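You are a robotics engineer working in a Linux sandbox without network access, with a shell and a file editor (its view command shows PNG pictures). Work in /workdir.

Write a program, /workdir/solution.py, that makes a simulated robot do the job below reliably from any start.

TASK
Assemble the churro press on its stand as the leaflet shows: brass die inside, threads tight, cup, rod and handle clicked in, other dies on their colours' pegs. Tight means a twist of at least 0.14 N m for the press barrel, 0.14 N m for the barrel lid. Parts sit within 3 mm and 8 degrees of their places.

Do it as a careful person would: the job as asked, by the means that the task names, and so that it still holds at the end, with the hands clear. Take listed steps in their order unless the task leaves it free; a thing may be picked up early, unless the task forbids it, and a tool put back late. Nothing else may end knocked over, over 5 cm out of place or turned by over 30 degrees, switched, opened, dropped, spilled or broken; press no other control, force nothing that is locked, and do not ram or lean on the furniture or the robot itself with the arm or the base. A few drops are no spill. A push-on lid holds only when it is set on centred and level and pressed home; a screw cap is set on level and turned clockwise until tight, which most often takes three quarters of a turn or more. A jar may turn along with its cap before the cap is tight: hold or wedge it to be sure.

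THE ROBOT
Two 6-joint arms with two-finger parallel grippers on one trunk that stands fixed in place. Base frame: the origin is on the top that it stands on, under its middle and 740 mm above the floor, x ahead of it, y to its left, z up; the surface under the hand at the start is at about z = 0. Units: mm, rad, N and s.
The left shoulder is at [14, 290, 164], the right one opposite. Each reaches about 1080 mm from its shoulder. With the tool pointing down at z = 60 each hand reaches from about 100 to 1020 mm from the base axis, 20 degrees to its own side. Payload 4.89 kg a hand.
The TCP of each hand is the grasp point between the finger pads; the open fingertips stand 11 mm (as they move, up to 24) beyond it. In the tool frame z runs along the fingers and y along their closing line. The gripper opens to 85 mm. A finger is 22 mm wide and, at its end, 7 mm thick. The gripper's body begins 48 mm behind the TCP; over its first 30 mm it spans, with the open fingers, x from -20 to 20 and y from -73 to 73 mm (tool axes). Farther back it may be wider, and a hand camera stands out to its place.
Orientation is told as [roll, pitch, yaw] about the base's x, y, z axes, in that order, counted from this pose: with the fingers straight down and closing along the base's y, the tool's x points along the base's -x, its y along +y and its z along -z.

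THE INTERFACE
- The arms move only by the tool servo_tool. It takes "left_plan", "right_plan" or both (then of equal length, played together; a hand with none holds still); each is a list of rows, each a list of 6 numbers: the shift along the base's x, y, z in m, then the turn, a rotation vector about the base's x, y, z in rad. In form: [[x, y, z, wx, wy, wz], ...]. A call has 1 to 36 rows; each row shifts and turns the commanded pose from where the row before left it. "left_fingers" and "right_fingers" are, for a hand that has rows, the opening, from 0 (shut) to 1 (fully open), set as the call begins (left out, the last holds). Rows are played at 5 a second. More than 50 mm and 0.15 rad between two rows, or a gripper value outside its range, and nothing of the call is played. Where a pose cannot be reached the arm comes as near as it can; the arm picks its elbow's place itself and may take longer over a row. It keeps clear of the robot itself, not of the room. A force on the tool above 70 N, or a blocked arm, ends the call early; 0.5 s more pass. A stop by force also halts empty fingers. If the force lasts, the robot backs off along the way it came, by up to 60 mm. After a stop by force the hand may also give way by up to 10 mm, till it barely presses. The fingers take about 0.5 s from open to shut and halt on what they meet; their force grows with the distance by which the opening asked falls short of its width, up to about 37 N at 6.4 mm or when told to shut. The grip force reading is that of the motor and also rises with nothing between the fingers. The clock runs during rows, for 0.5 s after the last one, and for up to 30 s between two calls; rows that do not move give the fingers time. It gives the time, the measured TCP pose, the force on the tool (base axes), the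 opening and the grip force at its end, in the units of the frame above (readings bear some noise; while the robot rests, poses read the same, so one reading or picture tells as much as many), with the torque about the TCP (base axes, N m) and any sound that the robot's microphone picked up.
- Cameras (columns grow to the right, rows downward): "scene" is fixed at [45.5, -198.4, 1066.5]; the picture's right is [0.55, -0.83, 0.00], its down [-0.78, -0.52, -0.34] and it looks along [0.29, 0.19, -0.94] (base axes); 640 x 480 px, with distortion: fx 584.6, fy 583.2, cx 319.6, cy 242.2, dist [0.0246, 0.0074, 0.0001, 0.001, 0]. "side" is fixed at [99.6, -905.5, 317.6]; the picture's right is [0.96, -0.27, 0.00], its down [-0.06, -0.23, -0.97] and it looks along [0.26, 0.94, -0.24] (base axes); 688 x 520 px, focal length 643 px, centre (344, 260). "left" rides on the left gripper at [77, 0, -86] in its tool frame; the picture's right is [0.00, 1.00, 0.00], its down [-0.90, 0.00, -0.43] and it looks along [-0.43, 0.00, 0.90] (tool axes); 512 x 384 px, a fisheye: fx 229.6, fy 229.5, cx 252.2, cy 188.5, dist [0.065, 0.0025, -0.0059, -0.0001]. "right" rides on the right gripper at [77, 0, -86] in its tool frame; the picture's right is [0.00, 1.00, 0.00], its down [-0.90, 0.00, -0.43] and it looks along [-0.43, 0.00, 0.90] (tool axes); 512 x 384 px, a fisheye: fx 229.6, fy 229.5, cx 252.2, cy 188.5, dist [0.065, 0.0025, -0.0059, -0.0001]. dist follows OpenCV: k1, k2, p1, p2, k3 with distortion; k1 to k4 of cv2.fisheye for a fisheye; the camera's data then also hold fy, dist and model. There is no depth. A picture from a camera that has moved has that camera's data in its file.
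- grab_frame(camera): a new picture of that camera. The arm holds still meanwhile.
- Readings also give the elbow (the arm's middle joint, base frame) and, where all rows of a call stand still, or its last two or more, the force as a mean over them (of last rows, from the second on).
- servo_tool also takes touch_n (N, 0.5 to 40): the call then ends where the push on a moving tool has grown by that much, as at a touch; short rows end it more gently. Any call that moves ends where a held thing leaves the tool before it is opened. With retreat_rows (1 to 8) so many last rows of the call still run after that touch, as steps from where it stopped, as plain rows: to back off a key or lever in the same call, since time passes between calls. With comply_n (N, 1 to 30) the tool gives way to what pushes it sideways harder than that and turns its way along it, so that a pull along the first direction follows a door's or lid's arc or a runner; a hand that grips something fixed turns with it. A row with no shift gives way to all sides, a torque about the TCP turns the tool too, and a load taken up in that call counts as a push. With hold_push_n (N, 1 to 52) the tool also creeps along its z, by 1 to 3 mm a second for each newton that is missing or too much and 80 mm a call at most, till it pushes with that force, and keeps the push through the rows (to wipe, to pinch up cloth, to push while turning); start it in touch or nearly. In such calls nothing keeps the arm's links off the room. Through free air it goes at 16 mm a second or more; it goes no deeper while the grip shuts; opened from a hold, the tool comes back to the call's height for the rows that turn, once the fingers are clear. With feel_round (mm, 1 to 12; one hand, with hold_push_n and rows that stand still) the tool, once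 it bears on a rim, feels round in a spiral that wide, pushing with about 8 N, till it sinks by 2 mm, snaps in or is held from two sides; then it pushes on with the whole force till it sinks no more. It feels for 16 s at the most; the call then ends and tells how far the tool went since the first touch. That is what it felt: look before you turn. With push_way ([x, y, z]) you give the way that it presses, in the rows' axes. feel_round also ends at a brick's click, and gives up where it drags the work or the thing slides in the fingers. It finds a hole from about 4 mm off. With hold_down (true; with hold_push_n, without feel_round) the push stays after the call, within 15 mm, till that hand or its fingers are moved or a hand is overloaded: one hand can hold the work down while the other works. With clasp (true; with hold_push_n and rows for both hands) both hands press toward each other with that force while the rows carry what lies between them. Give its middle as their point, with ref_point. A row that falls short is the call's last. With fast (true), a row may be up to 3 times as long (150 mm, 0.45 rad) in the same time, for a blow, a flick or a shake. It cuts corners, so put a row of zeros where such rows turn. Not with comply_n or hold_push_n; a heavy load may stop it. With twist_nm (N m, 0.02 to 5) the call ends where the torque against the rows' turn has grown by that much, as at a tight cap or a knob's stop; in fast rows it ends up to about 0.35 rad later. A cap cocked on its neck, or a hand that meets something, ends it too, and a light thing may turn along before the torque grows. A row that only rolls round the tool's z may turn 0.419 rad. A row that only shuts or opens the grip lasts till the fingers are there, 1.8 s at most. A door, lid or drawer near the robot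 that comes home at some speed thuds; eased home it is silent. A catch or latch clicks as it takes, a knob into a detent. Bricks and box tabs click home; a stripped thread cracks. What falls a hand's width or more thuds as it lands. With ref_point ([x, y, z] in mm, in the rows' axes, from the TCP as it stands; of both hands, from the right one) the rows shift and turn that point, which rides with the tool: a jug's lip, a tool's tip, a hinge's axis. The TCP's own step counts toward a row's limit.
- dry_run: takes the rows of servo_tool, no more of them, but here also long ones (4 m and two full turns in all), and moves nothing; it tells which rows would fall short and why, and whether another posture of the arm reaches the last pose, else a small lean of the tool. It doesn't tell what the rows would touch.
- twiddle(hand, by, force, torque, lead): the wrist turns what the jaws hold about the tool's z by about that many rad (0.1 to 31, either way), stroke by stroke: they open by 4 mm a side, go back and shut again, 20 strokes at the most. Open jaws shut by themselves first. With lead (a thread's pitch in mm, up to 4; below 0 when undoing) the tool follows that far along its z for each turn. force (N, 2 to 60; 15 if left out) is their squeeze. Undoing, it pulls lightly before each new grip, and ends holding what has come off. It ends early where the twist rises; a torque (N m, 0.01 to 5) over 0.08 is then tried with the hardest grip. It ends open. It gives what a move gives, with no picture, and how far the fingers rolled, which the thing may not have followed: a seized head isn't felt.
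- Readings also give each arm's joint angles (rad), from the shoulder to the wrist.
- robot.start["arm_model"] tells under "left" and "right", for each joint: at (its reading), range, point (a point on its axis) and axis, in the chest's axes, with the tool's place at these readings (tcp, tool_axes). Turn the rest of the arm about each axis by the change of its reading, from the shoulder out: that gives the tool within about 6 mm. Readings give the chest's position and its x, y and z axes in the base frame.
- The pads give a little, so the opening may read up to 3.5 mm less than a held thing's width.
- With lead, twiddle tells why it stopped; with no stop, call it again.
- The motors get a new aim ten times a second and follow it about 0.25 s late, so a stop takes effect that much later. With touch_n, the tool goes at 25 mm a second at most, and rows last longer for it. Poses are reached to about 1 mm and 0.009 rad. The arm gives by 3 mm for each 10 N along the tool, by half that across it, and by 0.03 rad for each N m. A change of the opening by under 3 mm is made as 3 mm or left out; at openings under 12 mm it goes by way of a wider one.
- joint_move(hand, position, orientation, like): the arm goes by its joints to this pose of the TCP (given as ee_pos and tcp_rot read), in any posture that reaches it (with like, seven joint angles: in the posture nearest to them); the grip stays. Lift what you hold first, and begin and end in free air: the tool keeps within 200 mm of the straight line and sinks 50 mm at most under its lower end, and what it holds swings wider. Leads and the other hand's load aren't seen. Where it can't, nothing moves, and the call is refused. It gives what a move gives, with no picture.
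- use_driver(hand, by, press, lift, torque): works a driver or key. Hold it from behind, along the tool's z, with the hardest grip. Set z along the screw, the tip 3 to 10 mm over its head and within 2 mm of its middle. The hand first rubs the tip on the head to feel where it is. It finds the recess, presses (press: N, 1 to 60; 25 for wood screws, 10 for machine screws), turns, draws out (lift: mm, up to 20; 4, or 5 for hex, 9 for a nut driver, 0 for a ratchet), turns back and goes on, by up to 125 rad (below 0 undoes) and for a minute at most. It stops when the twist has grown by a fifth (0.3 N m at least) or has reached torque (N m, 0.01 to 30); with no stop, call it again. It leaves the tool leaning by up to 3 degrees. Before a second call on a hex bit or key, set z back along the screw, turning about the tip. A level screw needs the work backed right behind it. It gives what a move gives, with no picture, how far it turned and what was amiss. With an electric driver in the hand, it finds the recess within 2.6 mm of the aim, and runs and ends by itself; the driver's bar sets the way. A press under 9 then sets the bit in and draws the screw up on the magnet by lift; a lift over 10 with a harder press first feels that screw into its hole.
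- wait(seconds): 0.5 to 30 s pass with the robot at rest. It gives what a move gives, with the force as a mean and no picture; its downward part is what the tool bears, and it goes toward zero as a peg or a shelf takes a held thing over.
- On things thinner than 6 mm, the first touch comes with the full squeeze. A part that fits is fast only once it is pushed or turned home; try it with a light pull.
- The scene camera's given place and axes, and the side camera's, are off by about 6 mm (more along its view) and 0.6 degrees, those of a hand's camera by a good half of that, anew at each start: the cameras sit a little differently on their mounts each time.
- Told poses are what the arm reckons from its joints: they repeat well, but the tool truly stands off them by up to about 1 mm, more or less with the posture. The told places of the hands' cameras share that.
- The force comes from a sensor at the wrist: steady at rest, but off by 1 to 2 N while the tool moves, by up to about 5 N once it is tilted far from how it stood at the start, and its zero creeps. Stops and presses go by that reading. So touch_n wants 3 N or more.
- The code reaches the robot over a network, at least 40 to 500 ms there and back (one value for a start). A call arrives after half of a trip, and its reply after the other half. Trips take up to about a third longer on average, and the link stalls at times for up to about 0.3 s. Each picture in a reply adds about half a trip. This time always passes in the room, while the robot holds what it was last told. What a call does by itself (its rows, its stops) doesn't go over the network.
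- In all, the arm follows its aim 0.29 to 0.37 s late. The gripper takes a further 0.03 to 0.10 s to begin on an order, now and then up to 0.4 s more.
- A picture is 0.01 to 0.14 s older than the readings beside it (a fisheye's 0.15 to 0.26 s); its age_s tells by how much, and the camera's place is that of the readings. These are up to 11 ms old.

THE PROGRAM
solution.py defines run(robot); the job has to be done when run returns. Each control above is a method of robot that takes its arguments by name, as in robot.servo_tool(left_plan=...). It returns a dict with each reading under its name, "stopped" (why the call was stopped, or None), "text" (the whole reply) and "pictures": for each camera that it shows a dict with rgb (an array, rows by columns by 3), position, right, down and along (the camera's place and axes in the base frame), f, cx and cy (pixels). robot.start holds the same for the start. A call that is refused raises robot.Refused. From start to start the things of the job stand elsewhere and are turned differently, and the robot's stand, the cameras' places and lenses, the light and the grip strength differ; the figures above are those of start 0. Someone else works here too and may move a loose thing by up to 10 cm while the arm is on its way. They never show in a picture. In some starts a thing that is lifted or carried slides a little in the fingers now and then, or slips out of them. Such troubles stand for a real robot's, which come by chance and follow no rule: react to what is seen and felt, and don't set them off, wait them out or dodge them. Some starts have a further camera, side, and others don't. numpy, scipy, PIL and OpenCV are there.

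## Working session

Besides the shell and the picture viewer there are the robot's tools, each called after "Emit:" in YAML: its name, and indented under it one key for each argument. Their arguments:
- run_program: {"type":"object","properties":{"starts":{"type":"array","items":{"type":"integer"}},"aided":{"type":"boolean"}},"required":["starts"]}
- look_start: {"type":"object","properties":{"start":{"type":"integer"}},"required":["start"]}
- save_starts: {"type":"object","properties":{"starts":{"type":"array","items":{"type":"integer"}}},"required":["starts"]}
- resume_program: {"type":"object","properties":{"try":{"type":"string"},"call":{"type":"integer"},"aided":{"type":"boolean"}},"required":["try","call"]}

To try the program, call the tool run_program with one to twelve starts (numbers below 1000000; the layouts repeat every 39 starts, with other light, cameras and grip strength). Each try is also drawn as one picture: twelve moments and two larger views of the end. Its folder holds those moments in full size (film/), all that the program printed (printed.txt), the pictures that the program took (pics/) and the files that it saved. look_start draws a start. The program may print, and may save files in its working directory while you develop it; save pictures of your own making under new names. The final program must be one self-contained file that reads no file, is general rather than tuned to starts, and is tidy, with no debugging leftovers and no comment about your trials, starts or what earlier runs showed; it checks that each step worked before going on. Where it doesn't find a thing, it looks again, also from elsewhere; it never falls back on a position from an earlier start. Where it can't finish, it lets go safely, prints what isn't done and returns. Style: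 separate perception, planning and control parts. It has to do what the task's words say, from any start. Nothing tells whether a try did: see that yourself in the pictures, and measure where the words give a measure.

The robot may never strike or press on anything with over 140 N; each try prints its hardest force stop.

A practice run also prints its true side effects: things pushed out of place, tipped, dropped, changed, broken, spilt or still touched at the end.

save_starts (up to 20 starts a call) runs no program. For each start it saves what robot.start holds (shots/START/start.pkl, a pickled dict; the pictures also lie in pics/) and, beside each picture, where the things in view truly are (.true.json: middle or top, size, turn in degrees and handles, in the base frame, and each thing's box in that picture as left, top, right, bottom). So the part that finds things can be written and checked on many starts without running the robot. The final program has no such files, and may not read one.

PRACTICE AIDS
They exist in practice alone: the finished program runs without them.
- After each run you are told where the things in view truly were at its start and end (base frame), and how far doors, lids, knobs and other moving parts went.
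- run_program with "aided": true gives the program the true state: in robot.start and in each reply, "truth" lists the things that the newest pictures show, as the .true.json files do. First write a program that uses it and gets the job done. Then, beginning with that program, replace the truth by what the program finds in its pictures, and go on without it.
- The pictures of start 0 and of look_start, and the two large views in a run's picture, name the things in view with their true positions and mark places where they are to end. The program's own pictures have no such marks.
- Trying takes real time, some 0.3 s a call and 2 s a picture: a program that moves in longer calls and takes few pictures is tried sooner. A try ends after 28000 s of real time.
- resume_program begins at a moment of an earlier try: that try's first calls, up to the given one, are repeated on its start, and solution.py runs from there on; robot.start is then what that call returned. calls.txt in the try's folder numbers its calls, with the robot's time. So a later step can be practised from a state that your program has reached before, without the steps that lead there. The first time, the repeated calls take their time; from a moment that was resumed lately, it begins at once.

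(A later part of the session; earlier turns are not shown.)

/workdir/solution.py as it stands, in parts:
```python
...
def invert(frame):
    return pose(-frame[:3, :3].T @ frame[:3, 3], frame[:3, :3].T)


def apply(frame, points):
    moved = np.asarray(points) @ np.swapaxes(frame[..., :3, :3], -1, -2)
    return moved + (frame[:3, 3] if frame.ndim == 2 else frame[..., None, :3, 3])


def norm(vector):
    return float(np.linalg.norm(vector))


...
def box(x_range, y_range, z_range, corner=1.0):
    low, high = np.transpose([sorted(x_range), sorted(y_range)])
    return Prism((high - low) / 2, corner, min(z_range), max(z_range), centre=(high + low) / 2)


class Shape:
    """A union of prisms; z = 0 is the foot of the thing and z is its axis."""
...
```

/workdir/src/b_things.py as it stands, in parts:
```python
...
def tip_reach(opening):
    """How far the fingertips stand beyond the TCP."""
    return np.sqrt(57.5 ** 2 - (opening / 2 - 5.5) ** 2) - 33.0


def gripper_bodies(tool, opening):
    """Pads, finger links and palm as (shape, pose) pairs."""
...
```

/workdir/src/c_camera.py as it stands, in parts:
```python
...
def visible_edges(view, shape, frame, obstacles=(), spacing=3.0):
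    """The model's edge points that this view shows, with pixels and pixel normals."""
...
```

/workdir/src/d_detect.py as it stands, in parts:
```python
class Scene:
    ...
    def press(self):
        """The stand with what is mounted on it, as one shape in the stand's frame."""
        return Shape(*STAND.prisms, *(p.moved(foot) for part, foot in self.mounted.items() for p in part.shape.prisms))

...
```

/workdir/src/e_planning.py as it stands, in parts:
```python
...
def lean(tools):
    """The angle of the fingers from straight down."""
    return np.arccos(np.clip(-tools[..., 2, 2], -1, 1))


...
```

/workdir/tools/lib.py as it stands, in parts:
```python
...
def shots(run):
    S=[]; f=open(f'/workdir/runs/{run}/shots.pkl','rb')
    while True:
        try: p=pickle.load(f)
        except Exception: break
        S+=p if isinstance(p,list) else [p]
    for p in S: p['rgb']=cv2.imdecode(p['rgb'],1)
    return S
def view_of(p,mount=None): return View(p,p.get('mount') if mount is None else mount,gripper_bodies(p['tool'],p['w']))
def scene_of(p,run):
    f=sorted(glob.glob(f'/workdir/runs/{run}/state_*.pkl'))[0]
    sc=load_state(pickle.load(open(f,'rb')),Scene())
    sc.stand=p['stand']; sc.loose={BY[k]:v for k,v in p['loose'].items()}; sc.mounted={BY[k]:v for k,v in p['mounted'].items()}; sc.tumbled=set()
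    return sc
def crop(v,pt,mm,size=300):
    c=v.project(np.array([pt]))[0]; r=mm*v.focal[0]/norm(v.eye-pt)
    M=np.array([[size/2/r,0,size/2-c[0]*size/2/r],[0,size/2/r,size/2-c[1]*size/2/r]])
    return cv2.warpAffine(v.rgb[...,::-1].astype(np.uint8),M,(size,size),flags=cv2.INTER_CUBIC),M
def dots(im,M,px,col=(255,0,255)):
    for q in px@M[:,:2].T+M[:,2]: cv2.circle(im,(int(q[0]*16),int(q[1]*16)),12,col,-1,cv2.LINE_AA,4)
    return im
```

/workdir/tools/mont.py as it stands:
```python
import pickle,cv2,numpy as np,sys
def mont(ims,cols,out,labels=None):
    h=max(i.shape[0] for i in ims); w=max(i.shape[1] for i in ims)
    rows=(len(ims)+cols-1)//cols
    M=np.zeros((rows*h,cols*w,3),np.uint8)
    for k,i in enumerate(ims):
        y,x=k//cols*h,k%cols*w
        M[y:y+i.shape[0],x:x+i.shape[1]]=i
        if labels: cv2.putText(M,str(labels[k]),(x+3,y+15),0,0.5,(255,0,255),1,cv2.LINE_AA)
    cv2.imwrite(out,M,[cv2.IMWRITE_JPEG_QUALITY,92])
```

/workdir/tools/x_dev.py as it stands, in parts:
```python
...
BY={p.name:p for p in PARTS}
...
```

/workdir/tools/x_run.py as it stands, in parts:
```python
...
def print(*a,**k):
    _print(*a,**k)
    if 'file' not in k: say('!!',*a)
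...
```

```bash
cd /workdir; cat tools/xb.sh; cat tools/x_run.py; ls tools; ls runs | tail -5; ls runs/018_start4
```

```text
#!/bin/bash
# builds a traced program: all of src, the dev helpers, then the arguments as lines
cd /workdir; cat src/*.py tools/x_dev.py tools/x_run.py > solution.py; for l in "$@"; do echo "$l" >> solution.py; done; python3 -m py_compile solution.py

# ---- tracing (development only)
import sys, os, traceback
T={}; SHOTS=[]; LOG=open('trace.txt','w',buffering=1); CALLS=open('rows.txt','w',buffering=1); J={}; NAME={p:k for k,p in TRUE_NAMES.items()}; NCALL=[0]
def say(*a):
    print(f"{NCALL[0]:4d} {J['job'].link.readings['clock']:6.0f}" if 'job' in J else '',*a,file=LOG)
_print=print
def print(*a,**k):
    _print(*a,**k)
    if 'file' not in k: say('!!',*a)
def take_truth(L):
    for t in L or ():
        k=true_key(t); held=[a.held for a in J['job'].arms] if 'job' in J else []
        if k in T and 'size' in t and norm(np.subtract(t['centre'],T[k]['centre']))>4 and J.get('part') is not TRUE_NAMES.get(k,0): say('MOVED',k,T[k]['centre'],t['centre'])
        T[k]=t
_call=Link.call
def call(self,control,**a):
    NCALL[0]+=1
    r=_call(self,control,**a); take_truth(r.get('truth'))
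    if control=='servo_tool':
        s='left' if 'left_plan' in a else 'right'; R=self.readings
        _print(NCALL[0],R['clock'],s[0],len(a[s+'_plan']),{k:v for k,v in a.items() if 'plan' not in k} or '',R[s+'_ee_pos'],R[s+'_tcp_rot'],'F',R[s+'_contact_force'],'T',R[s+'_wrist_torque'],'w',R[s+'_grip_width'],(r['stopped'] or '')[:90],r.get('heard') or '',r['text'][-160:].replace('\n',' ') if 'feel_round' in a else '',file=CALLS)
        if r.get('heard'): say('   heard',r['heard'])
    elif control=='dry_run' and 'fall short' in r['text']: say('   dry:',r['text'][:200].replace('\n',' '))
    return r
Link.call=call
def photograph(self):
    r=self.link.call('grab_frame',camera=self.side); p=dict(r['pictures'][self.side]); sc=J['job'].scene
    p.update(tool=self.tool,w=self.opening,side=self.side,tag=sys._getframe(1).f_code.co_name,part=getattr(J.get('part'),'name',None),truth=dict(T),mount=self.mount,call=NCALL[0],
             held=self.held and self.held.name,grasp=self.held and self.grasp.tool,stand=sc.stand,mounted={k.name:v for k,v in sc.mounted.items()},loose={k.name:v for k,v in sc.loose.items()})
    p['rgb']=cv2.imencode('.png',p['rgb'],[cv2.IMWRITE_PNG_COMPRESSION,1])[1]
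    with open('shots.pkl','ab') as f: pickle.dump(p,f)
    return View(r['pictures'][self.side],self.mount,gripper_bodies(self.tool,self.opening))
Arm.photograph=photograph
def after(owner,name,fn):
    g=owner if isinstance(owner,dict) else None
    f=g[name] if g else getattr(owner,name)
    def w(*a,**k):
        t=time.process_time(); r=f(*a,**k)
        try: s=fn(r,*a,**k)
        except Exception as e: s='trace error '+repr(e)
        if s is not None: say(name,s,f'[{time.process_time()-t:.0f}s]' if time.process_time()-t>3 else '')
        return r
    if g: g[name]=w
    else: setattr(owner,name,w)
def terr(part,F):
    if NAME[part] not in T: return ''
    t=T[NAME[part]]; d=apply(F,part.shape.middle)-t['centre']
    s=f"d{np.round(d,1)} tilt {np.degrees(np.arccos(np.clip(F[2,2],-1,1))):.1f}/{t['tilt']}"
    if part.order: s+=f" yaw {np.degrees(wrap(bearing(F[:3,0])-np.radians(t['yaw']),2*np.pi/part.order)):.1f}"
    return s
def serr(F):
    if 'marble stand' not in T: return ''
    t=T['marble stand']; return f"d{np.round(F[:2,3]-t['centre'][:2],1)} yaw {np.degrees(wrap(bearing(F[:3,0])-np.radians(t['yaw']))):.1f}"
def seat_off(part):
    if NAME[part] not in T: return ''
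    t=T[NAME[part]]; return f"true off {np.round(np.subtract(t['centre'],apply(true_pose(T['marble stand']),part.seat+part.shape.middle)),1)} tilt {t['tilt']}"
def st(a): return f"{a.side} F{np.round(a.force,1)} tw {a.twist:.2f} w {a.opening:.1f}"+(f" foot {a.load[2,3]:.1f}" if a.held else '')
G=globals()
after(Watcher,'survey',lambda r,w: serr(w.scene.stand)+f' boards {len(w.scene.boards)} fix {len(w.scene.fixtures)} | '+' | '.join(f"{short(p)} {w.scene.ratings[p]:.2f} {err(p,w.scene.loose[p],T[NAME[p]]) if NAME[p] in T else ''}" if p in w.scene.loose else short(p)+' NONE' for p in PARTS))
after(Watcher,'search',lambda r,w,shift: ' | '.join(f"{short(p)} {w.scene.ratings[p]:.2f} {err(p,w.scene.loose[p],T[NAME[p]]) if NAME[p] in T else ''}" for p in w.scene.loose))
after(Watcher,'missed',lambda r,*a: [p.name for p in r] or None)
after(Watcher,'locate',lambda r,w,p: f"{p.name} {w.scene.ratings[p]:.2f} at {np.round(w.scene.loose[p][:3,3])} {terr(p,w.scene.loose[p])}")
after(Watcher,'confirm',lambda r,w,a,p: f"{r} {a.side} {terr(p,w.scene.loose[p])}")
after(G,'plan_fetch',lambda r,sc,arms,p: f"seat {r[0].is_seat} n {len(r[1])}"+(f" {r[1][0][0].side} w {r[1][0][1].width} lean {np.degrees(lean(sc.loose[p]@r[1][0][1].tool)):.0f}/{np.degrees(lean(r[0].frame@r[1][0][1].tool)):.0f} tcp {np.round(r[1][0][1].tool[:3,3],1)}" if r[1] else ''))
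after(G,'find_held',lambda r,v,p,tool,g: f"slid {np.round(apply(invert(tool),apply(r,p.shape.middle))-apply(invert(g),p.shape.middle),1)} rot {np.degrees(turn_vector((invert(tool)@r@g)[:3,:3]))[1]:.1f} rating {rating([v],p,r,()):.2f} plan {terr(p,tool@invert(g))} fit {terr(p,r)}")
after(Watcher,'check_press',lambda r,w,a,v: serr(w.scene.stand)+f" sup {level_fit([v],w.scene.press(),w.scene.stand,(1.5,),[(a.held.shape,a.load)] if a.held else [],(.1,.1,1e-4)).support:.2f}")
after(Watcher,'is_seated',lambda r,w,v,p: f"{r} {seat_off(p)}")
after(Assembler,'hover',lambda r,j,a,g: f"{r is not None} lean {np.degrees(lean(a.tool)):.0f} {seat_off(a.held)}")
after(Assembler,'grip',lambda r,j,a,t,w,o: st(a)+f" off {np.round(a.tool[:3,3]-t[:3,3],1)}")
after(Assembler,'put_down',lambda r,*a: 'done')
after(Assembler,'screw',lambda r,j,p: seat_off(p))
after(Assembler,'press',lambda r,j,p: seat_off(p))
after(Arm,'touch',lambda r,a,*b,**k: f"{r} {st(a)}" if r or a.held else None)
after(Arm,'feel_for_hole',lambda r,a,*b,**k: st(a))
after(Arm,'push_home',lambda r,a,*b,**k: f"{r} {st(a)}")
after(Arm,'twist_about',lambda r,a,p,ang,*b,**k: f"{r} {ang:.2f} roll {a.roll:.2f} z {a.tool[2,3]:.1f} {st(a)}")
after(Arm,'tighten',lambda r,a,*b,**k: f"{r} roll {a.roll:.2f} {st(a)}")
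after(Arm,'travel',lambda r,a,goal,*b,**k: None if r else f"no route {a.side} {np.round(a.aim[:3,3])} -> {np.round(goal[:3,3])}")
_init=Assembler.__init__
def init(self,robot): _init(self,robot); J['job']=self; take_truth(robot.start.get('truth'))
Assembler.__init__=init
def dump_state(job):
    sc=job.scene; n=lambda d:{k.name:v for k,v in d.items()}
    pickle.dump(dict(call=NCALL[0],stand=sc.stand,boards=sc.boards,leaflet=sc.fixtures[1][1] if len(sc.fixtures)>1 else None,areas=[vars(sc.clutter[0][0]),vars(sc.beyond)],loose=n(sc.loose),mounted=n(sc.mounted),tumbled=[p.name for p in sc.tumbled],done=[p.name for p in job.done],mounts=[a.mount for a in job.arms],aims=[a.aim for a in job.arms],T=T),open(f"state_{short(J['part'])}.pkl",'wb'))
_mount=Assembler.mount
def mount(self,part):
    if part in self.done: return True
    J['part']=part; dump_state(self); say('=====',part.name,f'cpu {time.process_time():.0f}'); r=_mount(self,part)
    if part.name==os.environ.get('STOP',STOP): raise Trouble('stop for today')
    return r
Assembler.mount=mount
STOP=RESUME=None
_survey=Watcher.survey
def survey(self):
    if not RESUME: return _survey(self)
    load_state(pickle.load(open(RESUME,'rb')),self.scene,J['job'])
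Watcher.survey=survey
base0.py
cam.py
lib.py
mont.py
sub.py
t1.py
t2.py
t3.py
t4.py
t_close.py
t_survey.py
truth.py
x_ctl.py
x_dev.py
x_run.py
xb.sh
017_start4
017_start6
018_start0
018_start1
018_start4
calls.txt
film
film.png
pics
printed.txt
rows.txt
shots.pkl
solution.py
state_barrel.pkl
state_black.pkl
state_blue.pkl
state_brass.pkl
state_cup.pkl
state_green.pkl
state_handle.pkl
state_lid.pkl
state_piston.pkl
state_red.pkl
state_ring.pkl
state_rod.pkl
trace.txt
```

```bash
cd /workdir; cut -c1-210 runs/018_start4/trace.txt | awk '/===== piston rod/{f=1} f' | head -150
```

```text
 265    450 ===== piston rod cpu 43
 272    462 locate piston rod 0.50 at [ 420. -438.    8.] d[ 0.4  1.8 -0.5] tilt 0.0/0 
 272    462 plan_fetch seat True n 580 right w 12 lean 0/0 tcp [  0.    0.  125.5] 
 276    469 confirm True right d[-0.3  2.  -0.5] tilt 0.0/0 
 284    481 grip right F[ 0.4 -0.5  0.2] tw -0.02 w 12.2 off [0.4 0.2 0. ] 
 290    491 find_held slid [-0.9  0.2 -0.1] rot -0.3 rating 0.14 plan d[-0.9  1.2 -0.1] tilt 0.1/0 fit d[-1.1  2.1 -0. ] tilt 0.4/0 
 290    491 check_press d[-0.3  1. ] yaw -0.4 sup 0.77 
 292    494 hover True lean 0 true off [ 0.   1.  85.5] tilt 0 
 294    503 touch True right F[0.2 0.  1.5] tw -0.01 w 12.2 foot 73.1 
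 299    510    heard snap
 299    510 push_home True right F[-0.6  0.  15. ] tw 0.00 w 12.2 foot 71.7 
 305    517 is_seated False true off [0.  1.  1.5] tilt 0 
 305    517 ===== barrel lid cpu 47
 312    528 locate barrel lid 0.73 at [ 319. -280.   12.] d[-0.4  2.6  3. ] tilt 6.7/0 
 312    528 plan_fetch seat True n 522 right w 59 lean 5/10 tcp [ 1.1  1.9 21.1] 
 316    535 confirm True right d[0.3 1.5 3. ] tilt 6.7/0 
 325    548 grip right F[0.2 0.6 0. ] tw 0.02 w 59.2 off [ 1.  -0.   0.1] 
 331    558 find_held slid [-1.3  1.6  0.6] rot -1.0 rating 0.40 plan d[-2.   1.3  3.3] tilt 0.2/7 fit d[-0.1  0.4  2.9] tilt 1.0/7 
 331    558 check_press d[-0.6  0.6] yaw -0.4 sup 0.67 
 334    562 hover True lean 10 true off [ 1.  -1.  71.5] tilt 7 
 336    569 touch True right F[-1.3 -0.1  1.4] tw 0.03 w 59.2 foot 150.5 
 337    586 feel_for_hole right F[-1.1  0.6  8. ] tw 0.00 w 58.9 foot 147.8 
 338    603 feel_for_hole right F[-1.2  0.4  5.7] tw 0.02 w 58.9 foot 146.2 
 344    610 is_seated True true off [0.  0.  7.5] tilt 0 
 350    621 check_press d[-0.3 -0.5] yaw -0.4 sup 0.72 
 358    633 grip left F[-0.1 -0.2 -0.1] tw 0.02 w 58.2 off [ 0.7 -0.1  0.5] 
 360    643 twist_about False -5.40 roll -2.71 z 165.2 left F[-0.8 -0.1  5.5] tw 0.06 w 58.2 
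 368    668 twist_about False -5.40 roll -2.69 z 162.7 left F[-0.3  0.4  2.7] tw 0.05 w 58.9 
 375    688 twist_about True -5.40 roll 1.03 z 161.7 left F[0.2 0.4 0.4] tw -0.24 w 58.9 
 390    708 tighten True roll 0.85 left F[ 0.3  0.2 -0.1] tw 0.44 w 58.9 
 393    712 screw true off [0.  0.  1.5] tilt 0 
 393    712 ===== buffer ring cpu 52
 403    728 locate buffer ring 0.54 at [ 433. -477.    8.] d[0.2 2.  0. ] tilt 0.0/0 
 403    728 plan_fetch seat True n 299 right w 25.6 lean 0/0 tcp [ 0.  0. 28.] 
 407    733 confirm True right d[0.2 0.7 0. ] tilt 0.0/0 
 412    741 touch True right F[-0.1  0.3 -0.3] tw 0.00 w 41.9 
 413    743 grip right F[-0.3  0.3  0. ] tw -0.02 w 25.6 off [ 0.7 -0.3  2.7] 
 419    754 find_held slid [ 0.5  1.  -1. ] rot -0.5 rating 0.42 plan d[-0.   0.6  0.3] tilt 0.1/0 fit d[1.  0.8 1.3] tilt 0.5/0 
 419    754 check_press d[-1.3  0.7] yaw 0.0 sup 0.75 
 422    758 hover True lean 0 true off [-1.  0. 58.] tilt 0 
 424    765 touch True right F[-0.3  0.1  0.1] tw 0.01 w 25.6 foot 157.5 
 428    769 is_seated True true off [0. 0. 1.] tilt 0 
 428    769 ===== cross handle cpu 55
 435    783 locate cross handle 0.70 at [ 275. -418.    8.] d[0.1 0.9 0. ] tilt 0.0/0 yaw 0.2 
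 435    783 plan_fetch seat True n 46 left w 24 lean 0/0 tcp [ 0.   0.  26.1] [3s]
 442    799 confirm True left d[-0.5 -0.9  0. ] tilt 0.0/0 yaw 0.2 
 451    812 grip left F[0.2 0.5 0.6] tw 0.01 w 24.0 off [ 0.  -0.2  0.6] 
 452    814 travel no route left [ 274. -420.   64.] -> [334.  19. 247.] 
 452    814 travel no route left [ 274. -420.   64.] -> [333.  19. 247.] 
 452    814 hover False lean 0 true off [ -60. -437. -157.] tilt 0 
 452    814 hover False lean 0 true off [ -60. -437. -157.] tilt 0 
 457    822 find_held slid [-1.5 -0.2  5. ] rot -2.9 rating 0.48 plan d[ 0.4 -1.   0. ] tilt 0.3/0 yaw 0.0 fit d[ 0.6 -2.5 -5. ] tilt 2.8/0 yaw 0.0 
 460    824 find_held slid [ 0.2 -0.1 -0.2] rot -0.1 rating 0.55 plan d[ 0.4 -2.5 -5.1] tilt 0.4/3 yaw 0.0 fit d[ 0.3 -2.3 -5. ] tilt 0.3/3 yaw 0.0 
 462    827 hover True lean 3 true off [  44. -196. -172.] tilt 3 
 464    831 touch False left F[0.1 0.6 2.8] tw 0.00 w 24.0 foot -2.6 
 469    838 put_down done 
 469    838 !! cross handle: it has to be gripped in another way
 478    854 locate cross handle 0.41 at [ 380. -176.    0.] d[-0.3  0.7  0. ] tilt 0.0/0 yaw 0.2 
 478    854 plan_fetch seat True n 24 right w 24 lean 0/0 tcp [ 0.   0.  26.1] 
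 482    860 confirm True right d[-0.2  0.1  0. ] tilt 0.0/0 yaw 0.2 
 491    873 grip right F[-0.6  0.2  1.5] tw 0.02 w 24.0 off [-0.  -0.3 -0.3] 
 497    882 find_held slid [-0.2  1.4  2.3] rot -0.6 rating 0.70 plan d[-0.   1.2 -0.1] tilt 0.3/0 yaw -0.2 fit d[-0.3  2.5 -2.4] tilt 0.3/0 yaw -0.2 
 497    882 check_press d[-1.3  0.2] yaw -0.3 sup 0.85 
 500    886 hover True lean 1 true off [-1. -2. 19.] tilt 1 
 502    889 touch True right F[0.  0.1 0.2] tw 0.00 w 24.0 foot 205.1 
 503    906 feel_for_hole right F[ 0.1 -0.3  6.6] tw -0.02 w 24.0 foot 204.9 
 504    923 feel_for_hole right F[-0.2 -0.2  6.7] tw -0.01 w 24.0 foot 204.8 
 505    940 feel_for_hole right F[ 0.9 -0.5  6.8] tw -0.02 w 24.0 foot 204.9 
 506    941 !! cross handle: it does not go onto its seat
 509    942 find_held slid [-0.2  0.3  0.2] rot -0.4 rating 0.70 plan d[ 0.2  2.1 -2.4] tilt 0.4/1 yaw -0.1 fit d[ 0.3  2.5 -2.6] tilt 0.1/1 yaw -0.1 
 509    942 check_press d[-1.3  0.2] yaw -0.4 sup 0.91 
 512    946 hover True lean 1 true off [-1. -1. 19.] tilt 1 
 514    949 touch True right F[-0.3 -0.2  1.3] tw -0.01 w 24.0 foot 204.8 
 515    966 feel_for_hole right F[-0.1 -1.1  6.9] tw 0.00 w 24.0 foot 204.8 
 516    983 feel_for_hole right F[ 0.1 -0.5  9.1] tw 0.00 w 24.0 foot 204.8 
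 517   1000 feel_for_hole right F[ 0.  -1.1  7.6] tw -0.01 w 24.0 foot 204.9 
 518   1001 !! cross handle: it does not go onto its seat
 521   1003 find_held slid [-0.6  0.3  0.2] rot -0.4 rating 0.70 plan d[-0.2  2.1 -2.7] tilt 0.5/1 yaw 0.5 fit d[ 0.2  2.5 -2.9] tilt 0.2/1 yaw 0.5 
 521   1003 check_press d[-1.1  0.3] yaw -0.4 sup 0.89 
 524   1007 hover True lean 1 true off [ 0. -2. 19.] tilt 1 
 526   1010 touch True right F[ 0.1 -0.5  0.4] tw 0.00 w 24.0 foot 205.0 
 527   1027 feel_for_hole right F[ 0.5 -0.6  7.4] tw 0.00 w 24.0 foot 204.7 
 528   1044 feel_for_hole right F[ 0.  -0.5  7.3] tw 0.00 w 24.0 foot 204.7 
 529   1061 feel_for_hole right F[ 0.1 -0.7  7.2] tw -0.02 w 24.0 foot 204.7 
 530   1062 !! cross handle: it does not go onto its seat
 533   1063 find_held slid [-0.2  0.3 -0.1] rot -0.4 rating 0.68 plan d[-0.8  1.4 -2.2] tilt 0.4/1 yaw -0.1 fit d[-0.7  1.7 -2.1] tilt 0.1/1 yaw -0.1 
 533   1063 check_press d[-1.4  0.3] yaw -0.4 sup 0.88 
 536   1067 hover True lean 1 true off [-1. -1. 19.] tilt 1 
 538   1070 touch True right F[0.  0.8 1.4] tw 0.01 w 24.0 foot 205.0 
 539   1088 feel_for_hole right F[-0.2  0.3  7.4] tw -0.01 w 24.0 foot 204.7 
 540   1104 feel_for_hole right F[0.1 0.1 7.6] tw 0.00 w 24.0 foot 204.5 
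 541   1121 feel_for_hole right F[-0.1  0.1  7. ] tw 0.00 w 24.0 foot 204.4 
 542   1122 !! cross handle: it does not go onto its seat
 545   1124 find_held slid [-0.3  0.4  0.1] rot -0.5 rating 0.69 plan d[-0.6  1.5 -2.1] tilt 0.4/1 yaw -0.0 fit d[-0.4  1.9 -2.2] tilt 0.4/1 yaw -0.0 
 545   1124 check_press d[-1.2  0.4] yaw -0.3 sup 0.88 
 548   1128 hover True lean 1 true off [-1. -1. 20.] tilt 1 
 550   1131 touch True right F[-0.5  0.1  1.4] tw 0.01 w 24.0 foot 204.9 
 551   1148 feel_for_hole right F[-0.3  0.2  9.5] tw 0.00 w 24.0 foot 204.6 
 552   1165 feel_for_hole right F[-0.6 -0.4  7.7] tw 0.00 w 24.0 foot 204.6 
 553   1182 feel_for_hole right F[0.  0.  9.6] tw 0.01 w 24.0 foot 204.6 
 554   1183 !! cross handle: it does not go onto its seat
 557   1185 find_held slid [-0.3  0.3 -0.2] rot -0.6 rating 0.68 plan d[ 0.   2.3 -3. ] tilt 0.3/1 yaw 0.5 fit d[ 0.2  2.7 -2.8] tilt 0.5/1 yaw 0.5 
 557   1185 check_press d[-1.   0.5] yaw -0.4 sup 0.88 
 560   1188 hover True lean 1 true off [ 0. -2. 19.] tilt 1 
 562   1192 touch True right F[-0.6 -0.5  1.1] tw -0.01 w 24.0 foot 204.8 
 563   1209 feel_for_hole right F[-0.4 -0.3  7.6] tw 0.00 w 24.0 foot 204.9 
 564   1226 feel_for_hole right F[ 0.  -0.3  8. ] tw -0.01 w 24.0 foot 204.8 
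 565   1243 feel_for_hole right F[-0.3 -0.4  9.8] tw -0.02 w 24.0 foot 204.7 
 566   1244 !! cross handle: it does not go onto its seat
 569   1245 find_held slid [-0.5  0.  -0.1] rot -0.6 rating 0.69 plan d[-0.8  2.2 -3. ] tilt 0.5/1 yaw 0.5 fit d[-0.3  2.3 -3. ] tilt 0.4/1 yaw 0.5 
 569   1245 check_press d[-1.   0.2] yaw -0.4 sup 0.85 
 572   1249 hover True lean 1 true off [ 0. -2. 20.] tilt 0 
 574   1252 touch True right F[0.3 0.1 1.5] tw 0.01 w 24.0 foot 204.8 
 575   1270 feel_for_hole right F[0.  0.2 9.3] tw 0.01 w 24.0 foot 204.6 
 576   1286 feel_for_hole right F[ 0.6 -0.2  7.7] tw 0.01 w 24.0 foot 204.8 
 577   1303 feel_for_hole right F[ 0.3 -0.2  7.7] tw 0.01 w 24.0 foot 204.6 
 578   1304 !! cross handle: it does not go onto its seat
 583   1311 find_held slid [-0.9  0.1  1.7] rot -1.9 rating 0.46 plan d[ 0.5  2.1 -2.8] tilt 0.1/0 yaw 0.3 fit d[ 1.4  2.  -4.5] tilt 1.8/0 yaw 0.3 
 585   1314 hover True lean 3 true off [  44. -200. -173.] tilt 2 
 587   1318 touch True right F[0.  0.4 1. ] tw 0.02 w 24.0 foot -2.5 
 590   1322 put_down done 
 590   1322 ===== black die cpu 69
 600   1338 locate black die 0.53 at [298. 382.   8.] d[-0.1 -0.7  0. ] tilt 0.0/0 
 600   1338 plan_fetch seat True n 227 left w 40.5 lean 10/10 tcp [ 2.7 -0.7 26.8] 
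 604   1343 confirm True left d[ 0.3 -1.   0. ] tilt 0.0/0 
 613   1356 grip left F[ 0.5 -0.2  0.3] tw 0.00 w 40.3 off [-0.2  0.3  0.6] 
 614   1358 travel no route left [301. 381.  65.] -> [254.  31.  79.] 
 614   1358 travel no route left [301. 381.  65.] -> [253.  31.  79.] 
 619   1368 find_held slid [ 0.1 -0.1  0.7] rot 1.0 rating 0.50 plan d[0.  0.4 0.1] tilt 0.1/0 fit d[ 0.   0.3 -0.6] tilt 0.9/0 
 619   1368 check_press d[-0.3 -0.7] yaw -0.4 sup 0.58 
 622   1372 hover True lean 9 true off [-0.1 -0.8 28. ] tilt 0 
 624   1376 touch True left F[ 0.3 -0.3  1.2] tw 0.01 w 40.3 foot 19.0 
 628   1381 is_seated True true off [-0.1 -0.8  1. ] tilt 0 
 628   1381 ===== blue die cpu 72
 635   1393 locate blue die 0.71 at [217. 355.   8.] d[-0.2 -0.3  0. ] tilt 0.0/0 
 635   1393 plan_fetch seat True n 49 right w 40.5 lean 10/10 tcp [ 2.4 -1.4 26.8] 
 638   1402 travel no route right [ 450. -450.  320.] -> [228. 348.  94.] 
 643   1412 confirm True right d[-1.  -0.2  0. ] tilt 0.0/0 
 651   1424 grip right F[-0.1 -0.2 -0.1] tw -0.02 w 40.0 off [-0.6 -0.1 -0.3] 
 652   1426 travel no route right [219. 354.  65.] -> [275. -38.  78.] 
 652   1426 travel no route right [219. 354.  65.] -> [274. -38.  78.] 
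 652   1426 travel no route right [219. 354.  65.] -> [273. -38.  78.] 
 652   1426 travel no route right [219. 354.  65.] -> [273. -37.  78.] 
 652   1426 travel no route right [219. 354.  65.] -> [273. -37.  78.] 
 652   1426 travel no route right [219. 354.  65.] -> [272. -36.  78.] 
 652   1426 hover False lean 10 true off [-58.4 389.5  20. ] tilt 0 [5s]
 652   1426 travel no route right [219. 354.  65.] -> [381. 358.  59.] 
 657   1438 find_held slid [-0.7  1.5  0.6] rot -0.5 rating 0.54 plan d[-0.3  0.3  0.2] tilt 0.3/1 fit d[-2.   0.6 -0.2] tilt 0.8/1 
 660   1442 hover True lean 10 true off [104.6 394.5   9. ] tilt 0 
 662   1446 touch True right F[-0.3  0.5  0.7] tw 0.00 w 40.0 foot 7.9 
```

```bash
cd /workdir; cat tools/lib.py; cat tools/x_dev.py | head -60; cut -c1-200 runs/018_start4/trace.txt | awk '/===== blue die/{f=1} f' | tail -n +18 | grep -v 'no route' | head -70
```

```text
import sys,glob,pickle,os
sys.path.insert(0,'/workdir/tools')
for _f in sorted(glob.glob('/workdir/src/*.py')):
    exec(compile(open(_f).read(),_f,'exec'))
from mont import mont
np.set_printoptions(precision=2,suppress=True,linewidth=200)
def overlay(view,items,zoom=3,pad=12,obstacles=()):
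    P=[visible_edges(view,s,f,obstacles,spacing=3)[1] for s,f in items]
    allp=np.vstack(P)
    if not len(allp): return np.zeros((50,50,3),np.uint8)
    lo=np.maximum(allp.min(0)-pad,0).astype(int); hi=(allp.max(0)+pad).astype(int)
    im=view.rgb[lo[1]:hi[1],lo[0]:hi[0],::-1].astype(np.uint8)
    if zoom>20: zoom=zoom/max(im.shape[:2])
    im=cv2.resize(im,None,fx=zoom,fy=zoom,interpolation=cv2.INTER_CUBIC)
    for k,p in enumerate(P):
        for q in p:
            c=((q-lo+.5)*zoom-.5)*16
            cv2.circle(im,(int(c[0]),int(c[1])),14,[(255,0,255),(0,255,0),(255,255,0)][k%3],-1,cv2.LINE_AA,4)
    return im
def exact_score(views,shape,frame,obst=()):
    tot=0;n=0
    for v in views:
        pts,px,nr=visible_edges(v,shape,frame,obst,spacing=1.5)
        if not len(px): continue
        a=nr[:,::-1]*[1,-1]
        g=sum(v.sample(px+0.6*nr+k*a)-v.sample(px-0.6*nr+k*a) for k in(-1,0,1))/3
        s=np.linalg.norm(g,axis=1); tot+=np.sqrt(s).sum(); n+=len(s)
    return tot/max(n,1)
def fit_dims(views,make,dims,frame,free,spread=(1,1,1,.02,.02,1e-4),rounds=3,span=2.0,obst=()):
    for it in range(rounds):
        f0=frame
        f=Fit(views,make(**dims),lambda x: f0@pose(x[:3],turn(x[3:])),spread,[4,2,1.5] if it==0 else [1.5,1.5],obst); frame=f.pose
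        for k in free:
            c=dims[k]+np.linspace(-1,1,17)*span/(it+1)
            s=[exact_score(views,make(**{**dims,k:v}),frame,obst) for v in c]
            dims[k]=round(float(c[int(np.argmax(ndimage.gaussian_filter1d(s,1,mode='nearest')))]),2)
    print(dims,frame[:3,3],'support',round(f.support,2))
    return make(**dims),frame
exec(open('/workdir/tools/x_dev.py').read())
def shots(run):
    S=[]; f=open(f'/workdir/runs/{run}/shots.pkl','rb')
    while True:
        try: p=pickle.load(f)
        except Exception: break
        S+=p if isinstance(p,list) else [p]
    for p in S: p['rgb']=cv2.imdecode(p['rgb'],1)
    return S
def view_of(p,mount=None): return View(p,p.get('mount') if mount is None else mount,gripper_bodies(p['tool'],p['w']))
def scene_of(p,run):
    f=sorted(glob.glob(f'/workdir/runs/{run}/state_*.pkl'))[0]
    sc=load_state(pickle.load(open(f,'rb')),Scene())
    sc.stand=p['stand']; sc.loose={BY[k]:v for k,v in p['loose'].items()}; sc.mounted={BY[k]:v for k,v in p['mounted'].items()}; sc.tumbled=set()
    return sc
def crop(v,pt,mm,size=300):
    c=v.project(np.array([pt]))[0]; r=mm*v.focal[0]/norm(v.eye-pt)
    M=np.array([[size/2/r,0,size/2-c[0]*size/2/r],[0,size/2/r,size/2-c[1]*size/2/r]])
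    return cv2.warpAffine(v.rgb[...,::-1].astype(np.uint8),M,(size,size),flags=cv2.INTER_CUBIC),M
def dots(im,M,px,col=(255,0,255)):
    for q in px@M[:,:2].T+M[:,2]: cv2.circle(im,(int(q[0]*16),int(q[1]*16)),12,col,-1,cv2.LINE_AA,4)
    return im

# ---- development helpers (never part of the final program)
import pickle, time
np.set_printoptions(precision=2,suppress=True,linewidth=200)
TRUE_NAMES={'nozzle cup':CUP,'brass churro die':BRASS_DIE,'press barrel':BARREL,'piston':PISTON,'piston rod':ROD,'barrel lid':LID,'buffer ring':RING,'cross handle':HANDLE}
TRUE_NAMES.update({f'{p.colour} churro die':p for p in SPARE_DIES})
def true_key(t): return t['name']+(str(int(t['size'][2])) if 'board' in t['name'] else '')
def true_pose(t):
    c=np.array(t['centre'],float); yaw=np.radians(t['yaw'])
    R=turn(Z*yaw)
    if t['tilt']>45: R=R@turn(Y*np.radians(t['tilt']))
    return pose(c,R)@pose([0,0,-t['size'][2]/2])
def true_scene(T,scene=None):
    scene=scene or Scene(); scene.boards=[]; scene.fixtures=[(MAST,pose())]; scene.clutter=[]
    for k,t in T.items():
        if 'size' not in t: continue
        P=true_pose(t)
        if k in TRUE_NAMES: scene.loose[TRUE_NAMES[k]]=P
        elif 'board' in k: scene.boards.append(P)
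        elif 'stand' in k: scene.stand=P
        elif 'leaflet' in k:
            F=P@spin(np.pi/2)@pose([-96.5,0,0]); scene.fixtures+=[(LEAFLET,F),(LEAFLET_FACE,F@LEAFLET_SLOPE)]
        elif 'basin' in k: scene.clutter.append((Shape(Prism((145,110),10,0,115)),P))
    return scene
def short(part): return part.name.split()[0 if 'die' in part.name else -1]
def err(part,F,t):
    c=apply(F,part.shape.middle); tilt=np.degrees(np.arccos(np.clip(F[2,2],-1,1)))
    s=f"{norm((c-t['centre'])[:2]):.1f}/{c[2]-t['centre'][2]:.1f}/t{tilt-t['tilt']:.0f}"
    return s
BY={p.name:p for p in PARTS}
def load_state(S,sc,job=None):
    sc.stand,sc.boards=S['stand'],S['boards']; sc.fixtures=[(MAST,pose())]+([(LEAFLET,S['leaflet']),(LEAFLET_FACE,S['leaflet']@LEAFLET_SLOPE)] if S['leaflet'] is not None else [])
    A=[Area.__new__(Area) for _ in range(2)]
    for a,v in zip(A,S['areas']): a.__dict__.update(v)
    sc.clutter,sc.beyond=[(A[0],pose())],A[1]
    sc.loose={BY[k]:v for k,v in S['loose'].items()}; sc.mounted={BY[k]:v for k,v in S['mounted'].items()}; sc.tumbled={BY[k] for k in S['tumbled']}
    if job:
        job.done={BY[k] for k in S['done']}; T.update(S['T']); NCALL[0]=S['call']
        for a,m,aim in zip(job.arms,S['mounts'],S['aims']): a.mount=m; a.aim=aim
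    return sc
 665   1450 put_down done 
 665   1450 !! blue die: it has to be gripped in another way
 674   1466 locate blue die 0.73 at [380. 359.   8.] d[-0.1 -0.3  0. ] tilt 0.0/0 
 674   1466 plan_fetch seat True n 123 left w 40.5 lean 0/0 tcp [ 0.   0.  25.6] 
 678   1470 confirm True left d[-0.  -0.7  0. ] tilt 0.0/0 
 687   1484 grip left F[ 0.  -0.3  0.3] tw 0.01 w 40.3 off [ 0.1  0.4 -0.1] 
 693   1495 find_held slid [-0.1 -0.   1. ] rot -1.7 rating 0.55 plan d[-0.4 -0.4 -0.1] tilt 0.1/0 fit d[-0.4 -0.4 -1.1] tilt 1.7/0 
 693   1495 check_press d[-0.4 -0.3] yaw -0.1 sup 0.56 
 696   1499 hover True lean 1 true off [ 0.6 -0.5 29. ] tilt 1 
 698   1501 touch True left F[  1.2  -0.3 -17.1] tw -0.09 w 40.3 foot 46.9 
 699   1519 feel_for_hole left F[  0.8  -2.5 -10.4] tw -0.13 w 40.3 foot 46.7 
 700   1536 MOVED buffer ring [334.0, 19.0, 165.0] [330.0, 17.0, 165.0]
 700   1536 MOVED piston rod [334.0, 19.0, 140.0] [330.0, 17.0, 140.0]
 700   1536 feel_for_hole left F[  1.6  -1.4 -11.9] tw -0.14 w 40.3 foot 46.3 
 701   1552 MOVED buffer ring [330.0, 17.0, 165.0] [325.0, 18.0, 165.0]
 701   1552 MOVED barrel lid [330.0, 16.0, 149.0] [326.0, 17.0, 149.0]
 701   1552 feel_for_hole left F[  2.2  -3.2 -10.9] tw -0.24 w 40.3 foot 46.5 
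 702   1553 !! blue die: it does not go onto its seat
 704   1555 MOVED piston [332.0, 18.0, 72.0] [336.0, 19.0, 71.0]
 704   1555 MOVED buffer ring [325.0, 17.0, 165.0] [337.0, 19.0, 165.0]
 704   1555 MOVED press barrel [330.0, 17.0, 96.0] [336.0, 18.0, 95.0]
 704   1555 MOVED piston rod [327.0, 17.0, 140.0] [336.0, 19.0, 140.0]
 704   1555 MOVED barrel lid [325.0, 16.0, 149.0] [336.0, 18.0, 149.0]
 705   1555 find_held slid [-0.   0.3  1.5] rot -1.7 rating 0.54 plan d[-0.4 -0.1  0.2] tilt 0.3/0 fit d[-0.6  0.1 -1.3] tilt 1.4/0 
 705   1555 check_press d[-0.4 -0.5] yaw -0.2 sup 0.56 
 708   1559 hover True lean 0 true off [ 0.6 -0.5 29. ] tilt 0 
 710   1561 touch True left F[  3.5  -0.4 -22.5] tw -0.25 w 40.3 foot 47.2 
 711   1578 feel_for_hole left F[  2.1  -1.7 -15.1] tw -0.24 w 40.3 foot 46.5 
 712   1595 feel_for_hole left F[  2.7  -1.5 -16.7] tw -0.20 w 40.3 foot 46.3 
 713   1612 feel_for_hole left F[  1.6  -1.5 -15.6] tw -0.18 w 40.3 foot 46.5 
 714   1613 !! blue die: it does not go onto its seat
 716   1614 MOVED buffer ring [335.0, 15.0, 165.0] [337.0, 19.0, 165.0]
 716   1614 MOVED piston rod [334.0, 15.0, 139.0] [336.0, 19.0, 140.0]
 716   1614 MOVED barrel lid [334.0, 14.0, 148.0] [336.0, 18.0, 149.0]
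 717   1614 find_held slid [ 0.  -0.1  1.3] rot -1.6 rating 0.54 plan d[-0.5 -0.6  0.5] tilt 0.4/1 fit d[-0.4 -0.7 -0.8] tilt 1.4/1 
 717   1614 check_press d[ 0.2 -0.6] yaw -0.2 sup 0.57 
 720   1618 hover True lean 1 true off [ 0.6 -0.5 29. ] tilt 1 
 722   1621 touch True left F[  3.8  -1.4 -19.7] tw -0.30 w 40.3 foot 46.6 
 723   1638 feel_for_hole left F[  3.8  -2.4 -13.8] tw -0.36 w 40.3 foot 47.0 
 724   1655 feel_for_hole left F[  4.1  -2.2 -13.9] tw -0.33 w 40.3 foot 46.9 
 725   1672 feel_for_hole left F[  4.1  -1.9 -13. ] tw -0.33 w 40.3 foot 46.7 
 726   1673 !! blue die: it does not go onto its seat
 728   1674 MOVED buffer ring [334.0, 17.0, 165.0] [337.0, 20.0, 165.0]
 728   1674 MOVED piston rod [334.0, 17.0, 139.0] [337.0, 20.0, 140.0]
 729   1674 find_held slid [0.1 0.1 1.1] rot -1.7 rating 0.54 plan d[ 0.3 -0.2  0.4] tilt 0.4/0 fit d[ 0.2 -0.2 -0.7] tilt 1.3/0 
 729   1674 check_press d[-0.3 -0.7] yaw -0.2 sup 0.57 
 732   1678 hover True lean 0 true off [ 0.6 -1.5 29. ] tilt 0 
 734   1681 touch True left F[  2.6   3.1 -20.4] tw 0.01 w 40.3 foot 47.2 
 735   1698 feel_for_hole left F[  0.8   1.3 -13.4] tw -0.05 w 40.3 foot 46.9 
 736   1715 feel_for_hole left F[  2.4  -0.2 -11.9] tw -0.17 w 40.3 foot 47.8 
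 737   1723 MOVED piston [334.0, 21.0, 71.0] [338.0, 23.0, 73.0]
 737   1723 MOVED buffer ring [332.0, 24.0, 165.0] [343.0, 31.0, 166.0]
 737   1723 MOVED press barrel [333.0, 21.0, 95.0] [339.0, 25.0, 97.0]
 737   1723 MOVED piston rod [333.0, 23.0, 140.0] [342.0, 29.0, 141.0]
 737   1723 MOVED barrel lid [332.0, 23.0, 149.0] [342.0, 29.0, 150.0]
 737   1723 feel_for_hole left F[  1.5   2.4 -20.7] tw 0.00 w 40.3 foot 38.5 
 738   1724 !! blue die: it does not go onto its seat
 740   1726 MOVED piston [338.0, 23.0, 72.0] [335.0, 19.0, 71.0]
 740   1726 MOVED buffer ring [343.0, 31.0, 166.0] [336.0, 19.0, 165.0]
 740   1726 MOVED press barrel [339.0, 24.0, 97.0] [335.0, 18.0, 95.0]
 740   1726 MOVED piston rod [341.0, 29.0, 141.0] [336.0, 19.0, 140.0]
 740   1726 MOVED barrel lid [341.0, 29.0, 150.0] [335.0, 18.0, 149.0]
 741   1726 find_held slid [ 0.1 -0.1  0.4] rot -4.3 rating 0.54 plan d[-0.8  0.  -0.3] tilt 0.0/4 fit d[-0.8 -0.1 -0.7] tilt 4.3/4 
 741   1726 check_press d[ 0.1 -0.2] yaw -0.1 sup 0.56 
 744   1730    heard snap
 744   1730 hover True lean 0 true off [ 0.6 -0.5 29. ] tilt 4 
 746   1732    heard pop
 746   1732 touch True left F[ -0.1   1.8 -17.2] tw 0.08 w 40.3 foot 46.9 
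 747   1734    heard snap
 747   1734 feel_for_hole left F[  0.3   1.8 -17.5] tw 0.05 w 40.3 foot 46.4 
```

```bash
cd /workdir; cat > tools/t5.py <<'E'
from lib import *
for run in ('018_start0','018_start1','018_start4'):
    rows=[l.split() for l in open(f'/workdir/runs/{run}/rows.txt')]
    R={int(l.split()[0]):l for l in open(f'/workdir/runs/{run}/rows.txt')}
    for p in shots(run):
        if p['tag']=='hover' and p['held'] and 'die' in p['held'] and 'brass' not in p['held'] and 'barrel lid' in p['mounted']:
            q=apply(invert(p['tool']),apply(p['stand'],np.array([0,0,156.])))
            if norm(q[:2])>120: continue
            fs=[R[c].split(' F ')[1].split(']')[0] for c in range(p['call']-1,p['call']+6) if c in R]
            print(run[-1],p['call'],p['held'][:5],p['side'][0],'lid top in tool',q.round(0),'lean',round(np.degrees(lean(p['tool']))),[round(float(f.split(',')[2])) for f in fs])
E
cd tools; python3 t5.py
```

```text
0 604 black l lid top in tool [-79. -16. -79.] lean 0 [0, 4, 7, 14, 14, 1]
0 643 blue  l lid top in tool [-76.  53. -63.] lean 10 [-1, 0, -1, -1, -1, -1]
0 681 green l lid top in tool [-80.  -7. -80.] lean 1 [-1, 5, 12, 18, 18, 1]
0 723 red d l lid top in tool [-82.  59. -53.] lean 20 [-1, -1, -1, -2, -2, -2]
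4 619 black l lid top in tool [-87. -35. -62.] lean 10 [0, 0, 0, -1, -1, 1]
4 693 blue  l lid top in tool [-80.  -6. -79.] lean 0 [0, 7, 11, 18, 18, 0]
4 705 blue  l lid top in tool [-79.  -6. -82.] lean 0 [2, 13, 19, 23, 23, 1]
4 717 blue  l lid top in tool [-79.  -6. -81.] lean 0 [1, 12, 18, 21, 21, 1]
4 729 blue  l lid top in tool [-79.  -5. -82.] lean 0 [2, 13, 17, 21, 21, 1]
4 741 blue  l lid top in tool [-80.  -5. -79.] lean 0 [-1, 6, 12, 18, 18, 0]
4 815 green l lid top in tool [-79.  -7. -79.] lean 0 [-1, 6, 10, 15, 15, 2]
4 827 green l lid top in tool [-79.  -6. -83.] lean 0 [-1, 0, -1, -2, -1, -2]
4 871 red d l lid top in tool [-87. -34. -64.] lean 10 [-1, -1, 0, -1, -1, 0]
```

```bash
cd /workdir; cat > tools/t6.py <<'E'
from lib import *
S=shots('018_start4')
ims=[]
for p in S:
    if p['tag']=='hover' and p['held'] in('cross handle','piston rod','buffer ring','barrel lid') and p['call'] in (290,331,419,497):
        v=view_of(p)
        tip,g=tip_reach(p['w']),p['w']/2
        pads=Shape(*[box((-11,11),(s*g,s*(g+7)),(tip-37,tip),0.3) for s in(-1,1)])
        v.hand=[]
        im,M=crop(v,apply(p['tool'],np.array([0,0,15.])),65,480)
        dots(im,M,visible_edges(v,pads,p['tool'])[1])
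        dots(im,M,visible_edges(v,scene_of(p,'018_start4').press(),p['stand'],gripper_bodies(p['tool'],p['w'])+[(BY[p['held']].shape,p['tool']@invert(p['grasp']))],spacing=5)[1],(0,255,0))
        ims.append(im)
cv2.imwrite('/workdir/view/a.jpg',np.vstack([np.hstack(ims[:2]),np.hstack(ims[2:4])]))
E
cd tools; python3 t6.py
```

```text
(no output)
```

View /workdir/view/a.jpg

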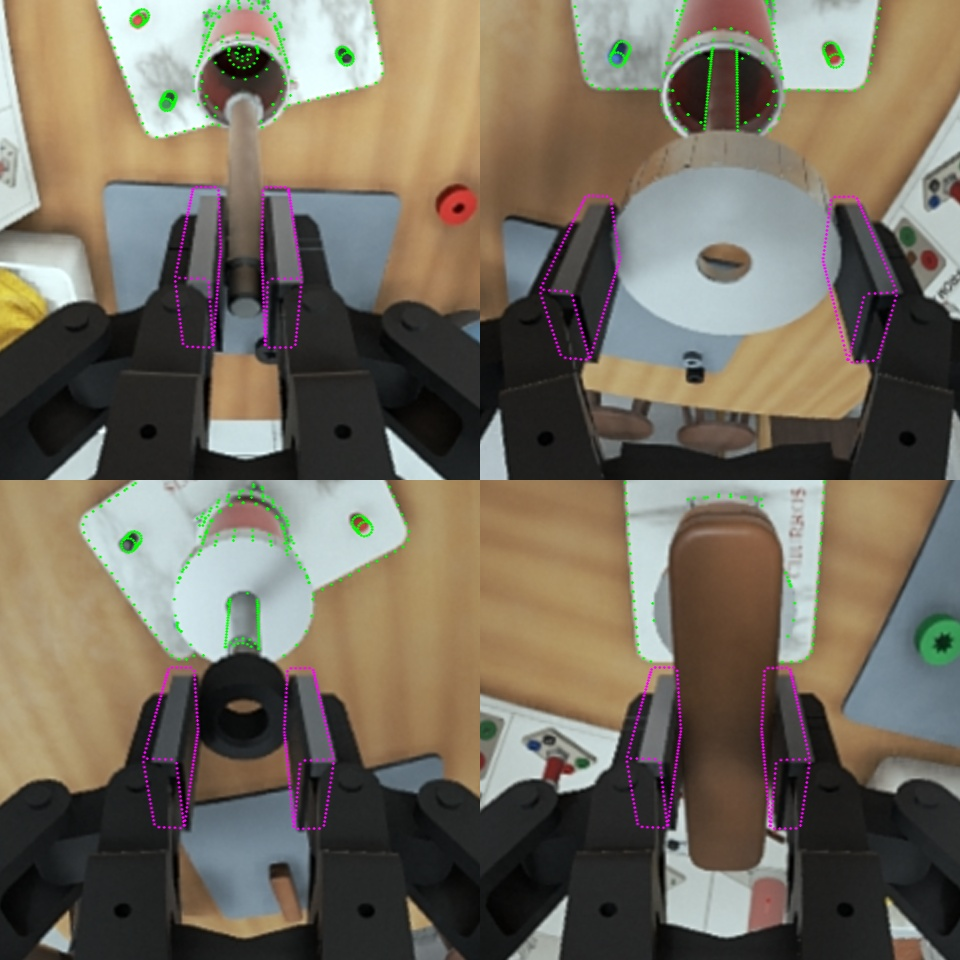

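```bash
cd /workdir; cat > tools/t6.py <<'E'
from lib import *
ims=[]
for run,side,w in (('018_start4','right',85),('018_start0','left',85),('018_start1','left',56),('018_start1','right',28)):
    S=[p for p in shots(run) if p['side']==side and abs(p['w']-w)<3 and not p['held'] and p['call']>40]
    p=S[0]; v=view_of(p); print(p['w'],p['tag'])
    tip,g=tip_reach(p['w']),p['w']/2
    pads=Shape(*[box((-11,11),(s*g,s*(g+7)),(tip-37,tip),0.3) for s in(-1,1)])
    v.hand=[]; v.rgb=255*(v.rgb/255)**0.6
    row=[]
    for s in(-1,1):
        im,M=crop(v,apply(p['tool'],np.array([0,s*(g+6),tip-18])),30,250)
        row.append(im.copy())
        row.append(dots(im,M,visible_edges(v,pads,p['tool'])[1]))
    ims.append(np.hstack(row))
cv2.imwrite('/workdir/view/a.jpg',np.vstack(ims))
E
cd tools; python3 t6.py
```

```text
85.0 calibrate
85.0 calibrate
56.4 confirm
27.6 set_on
```

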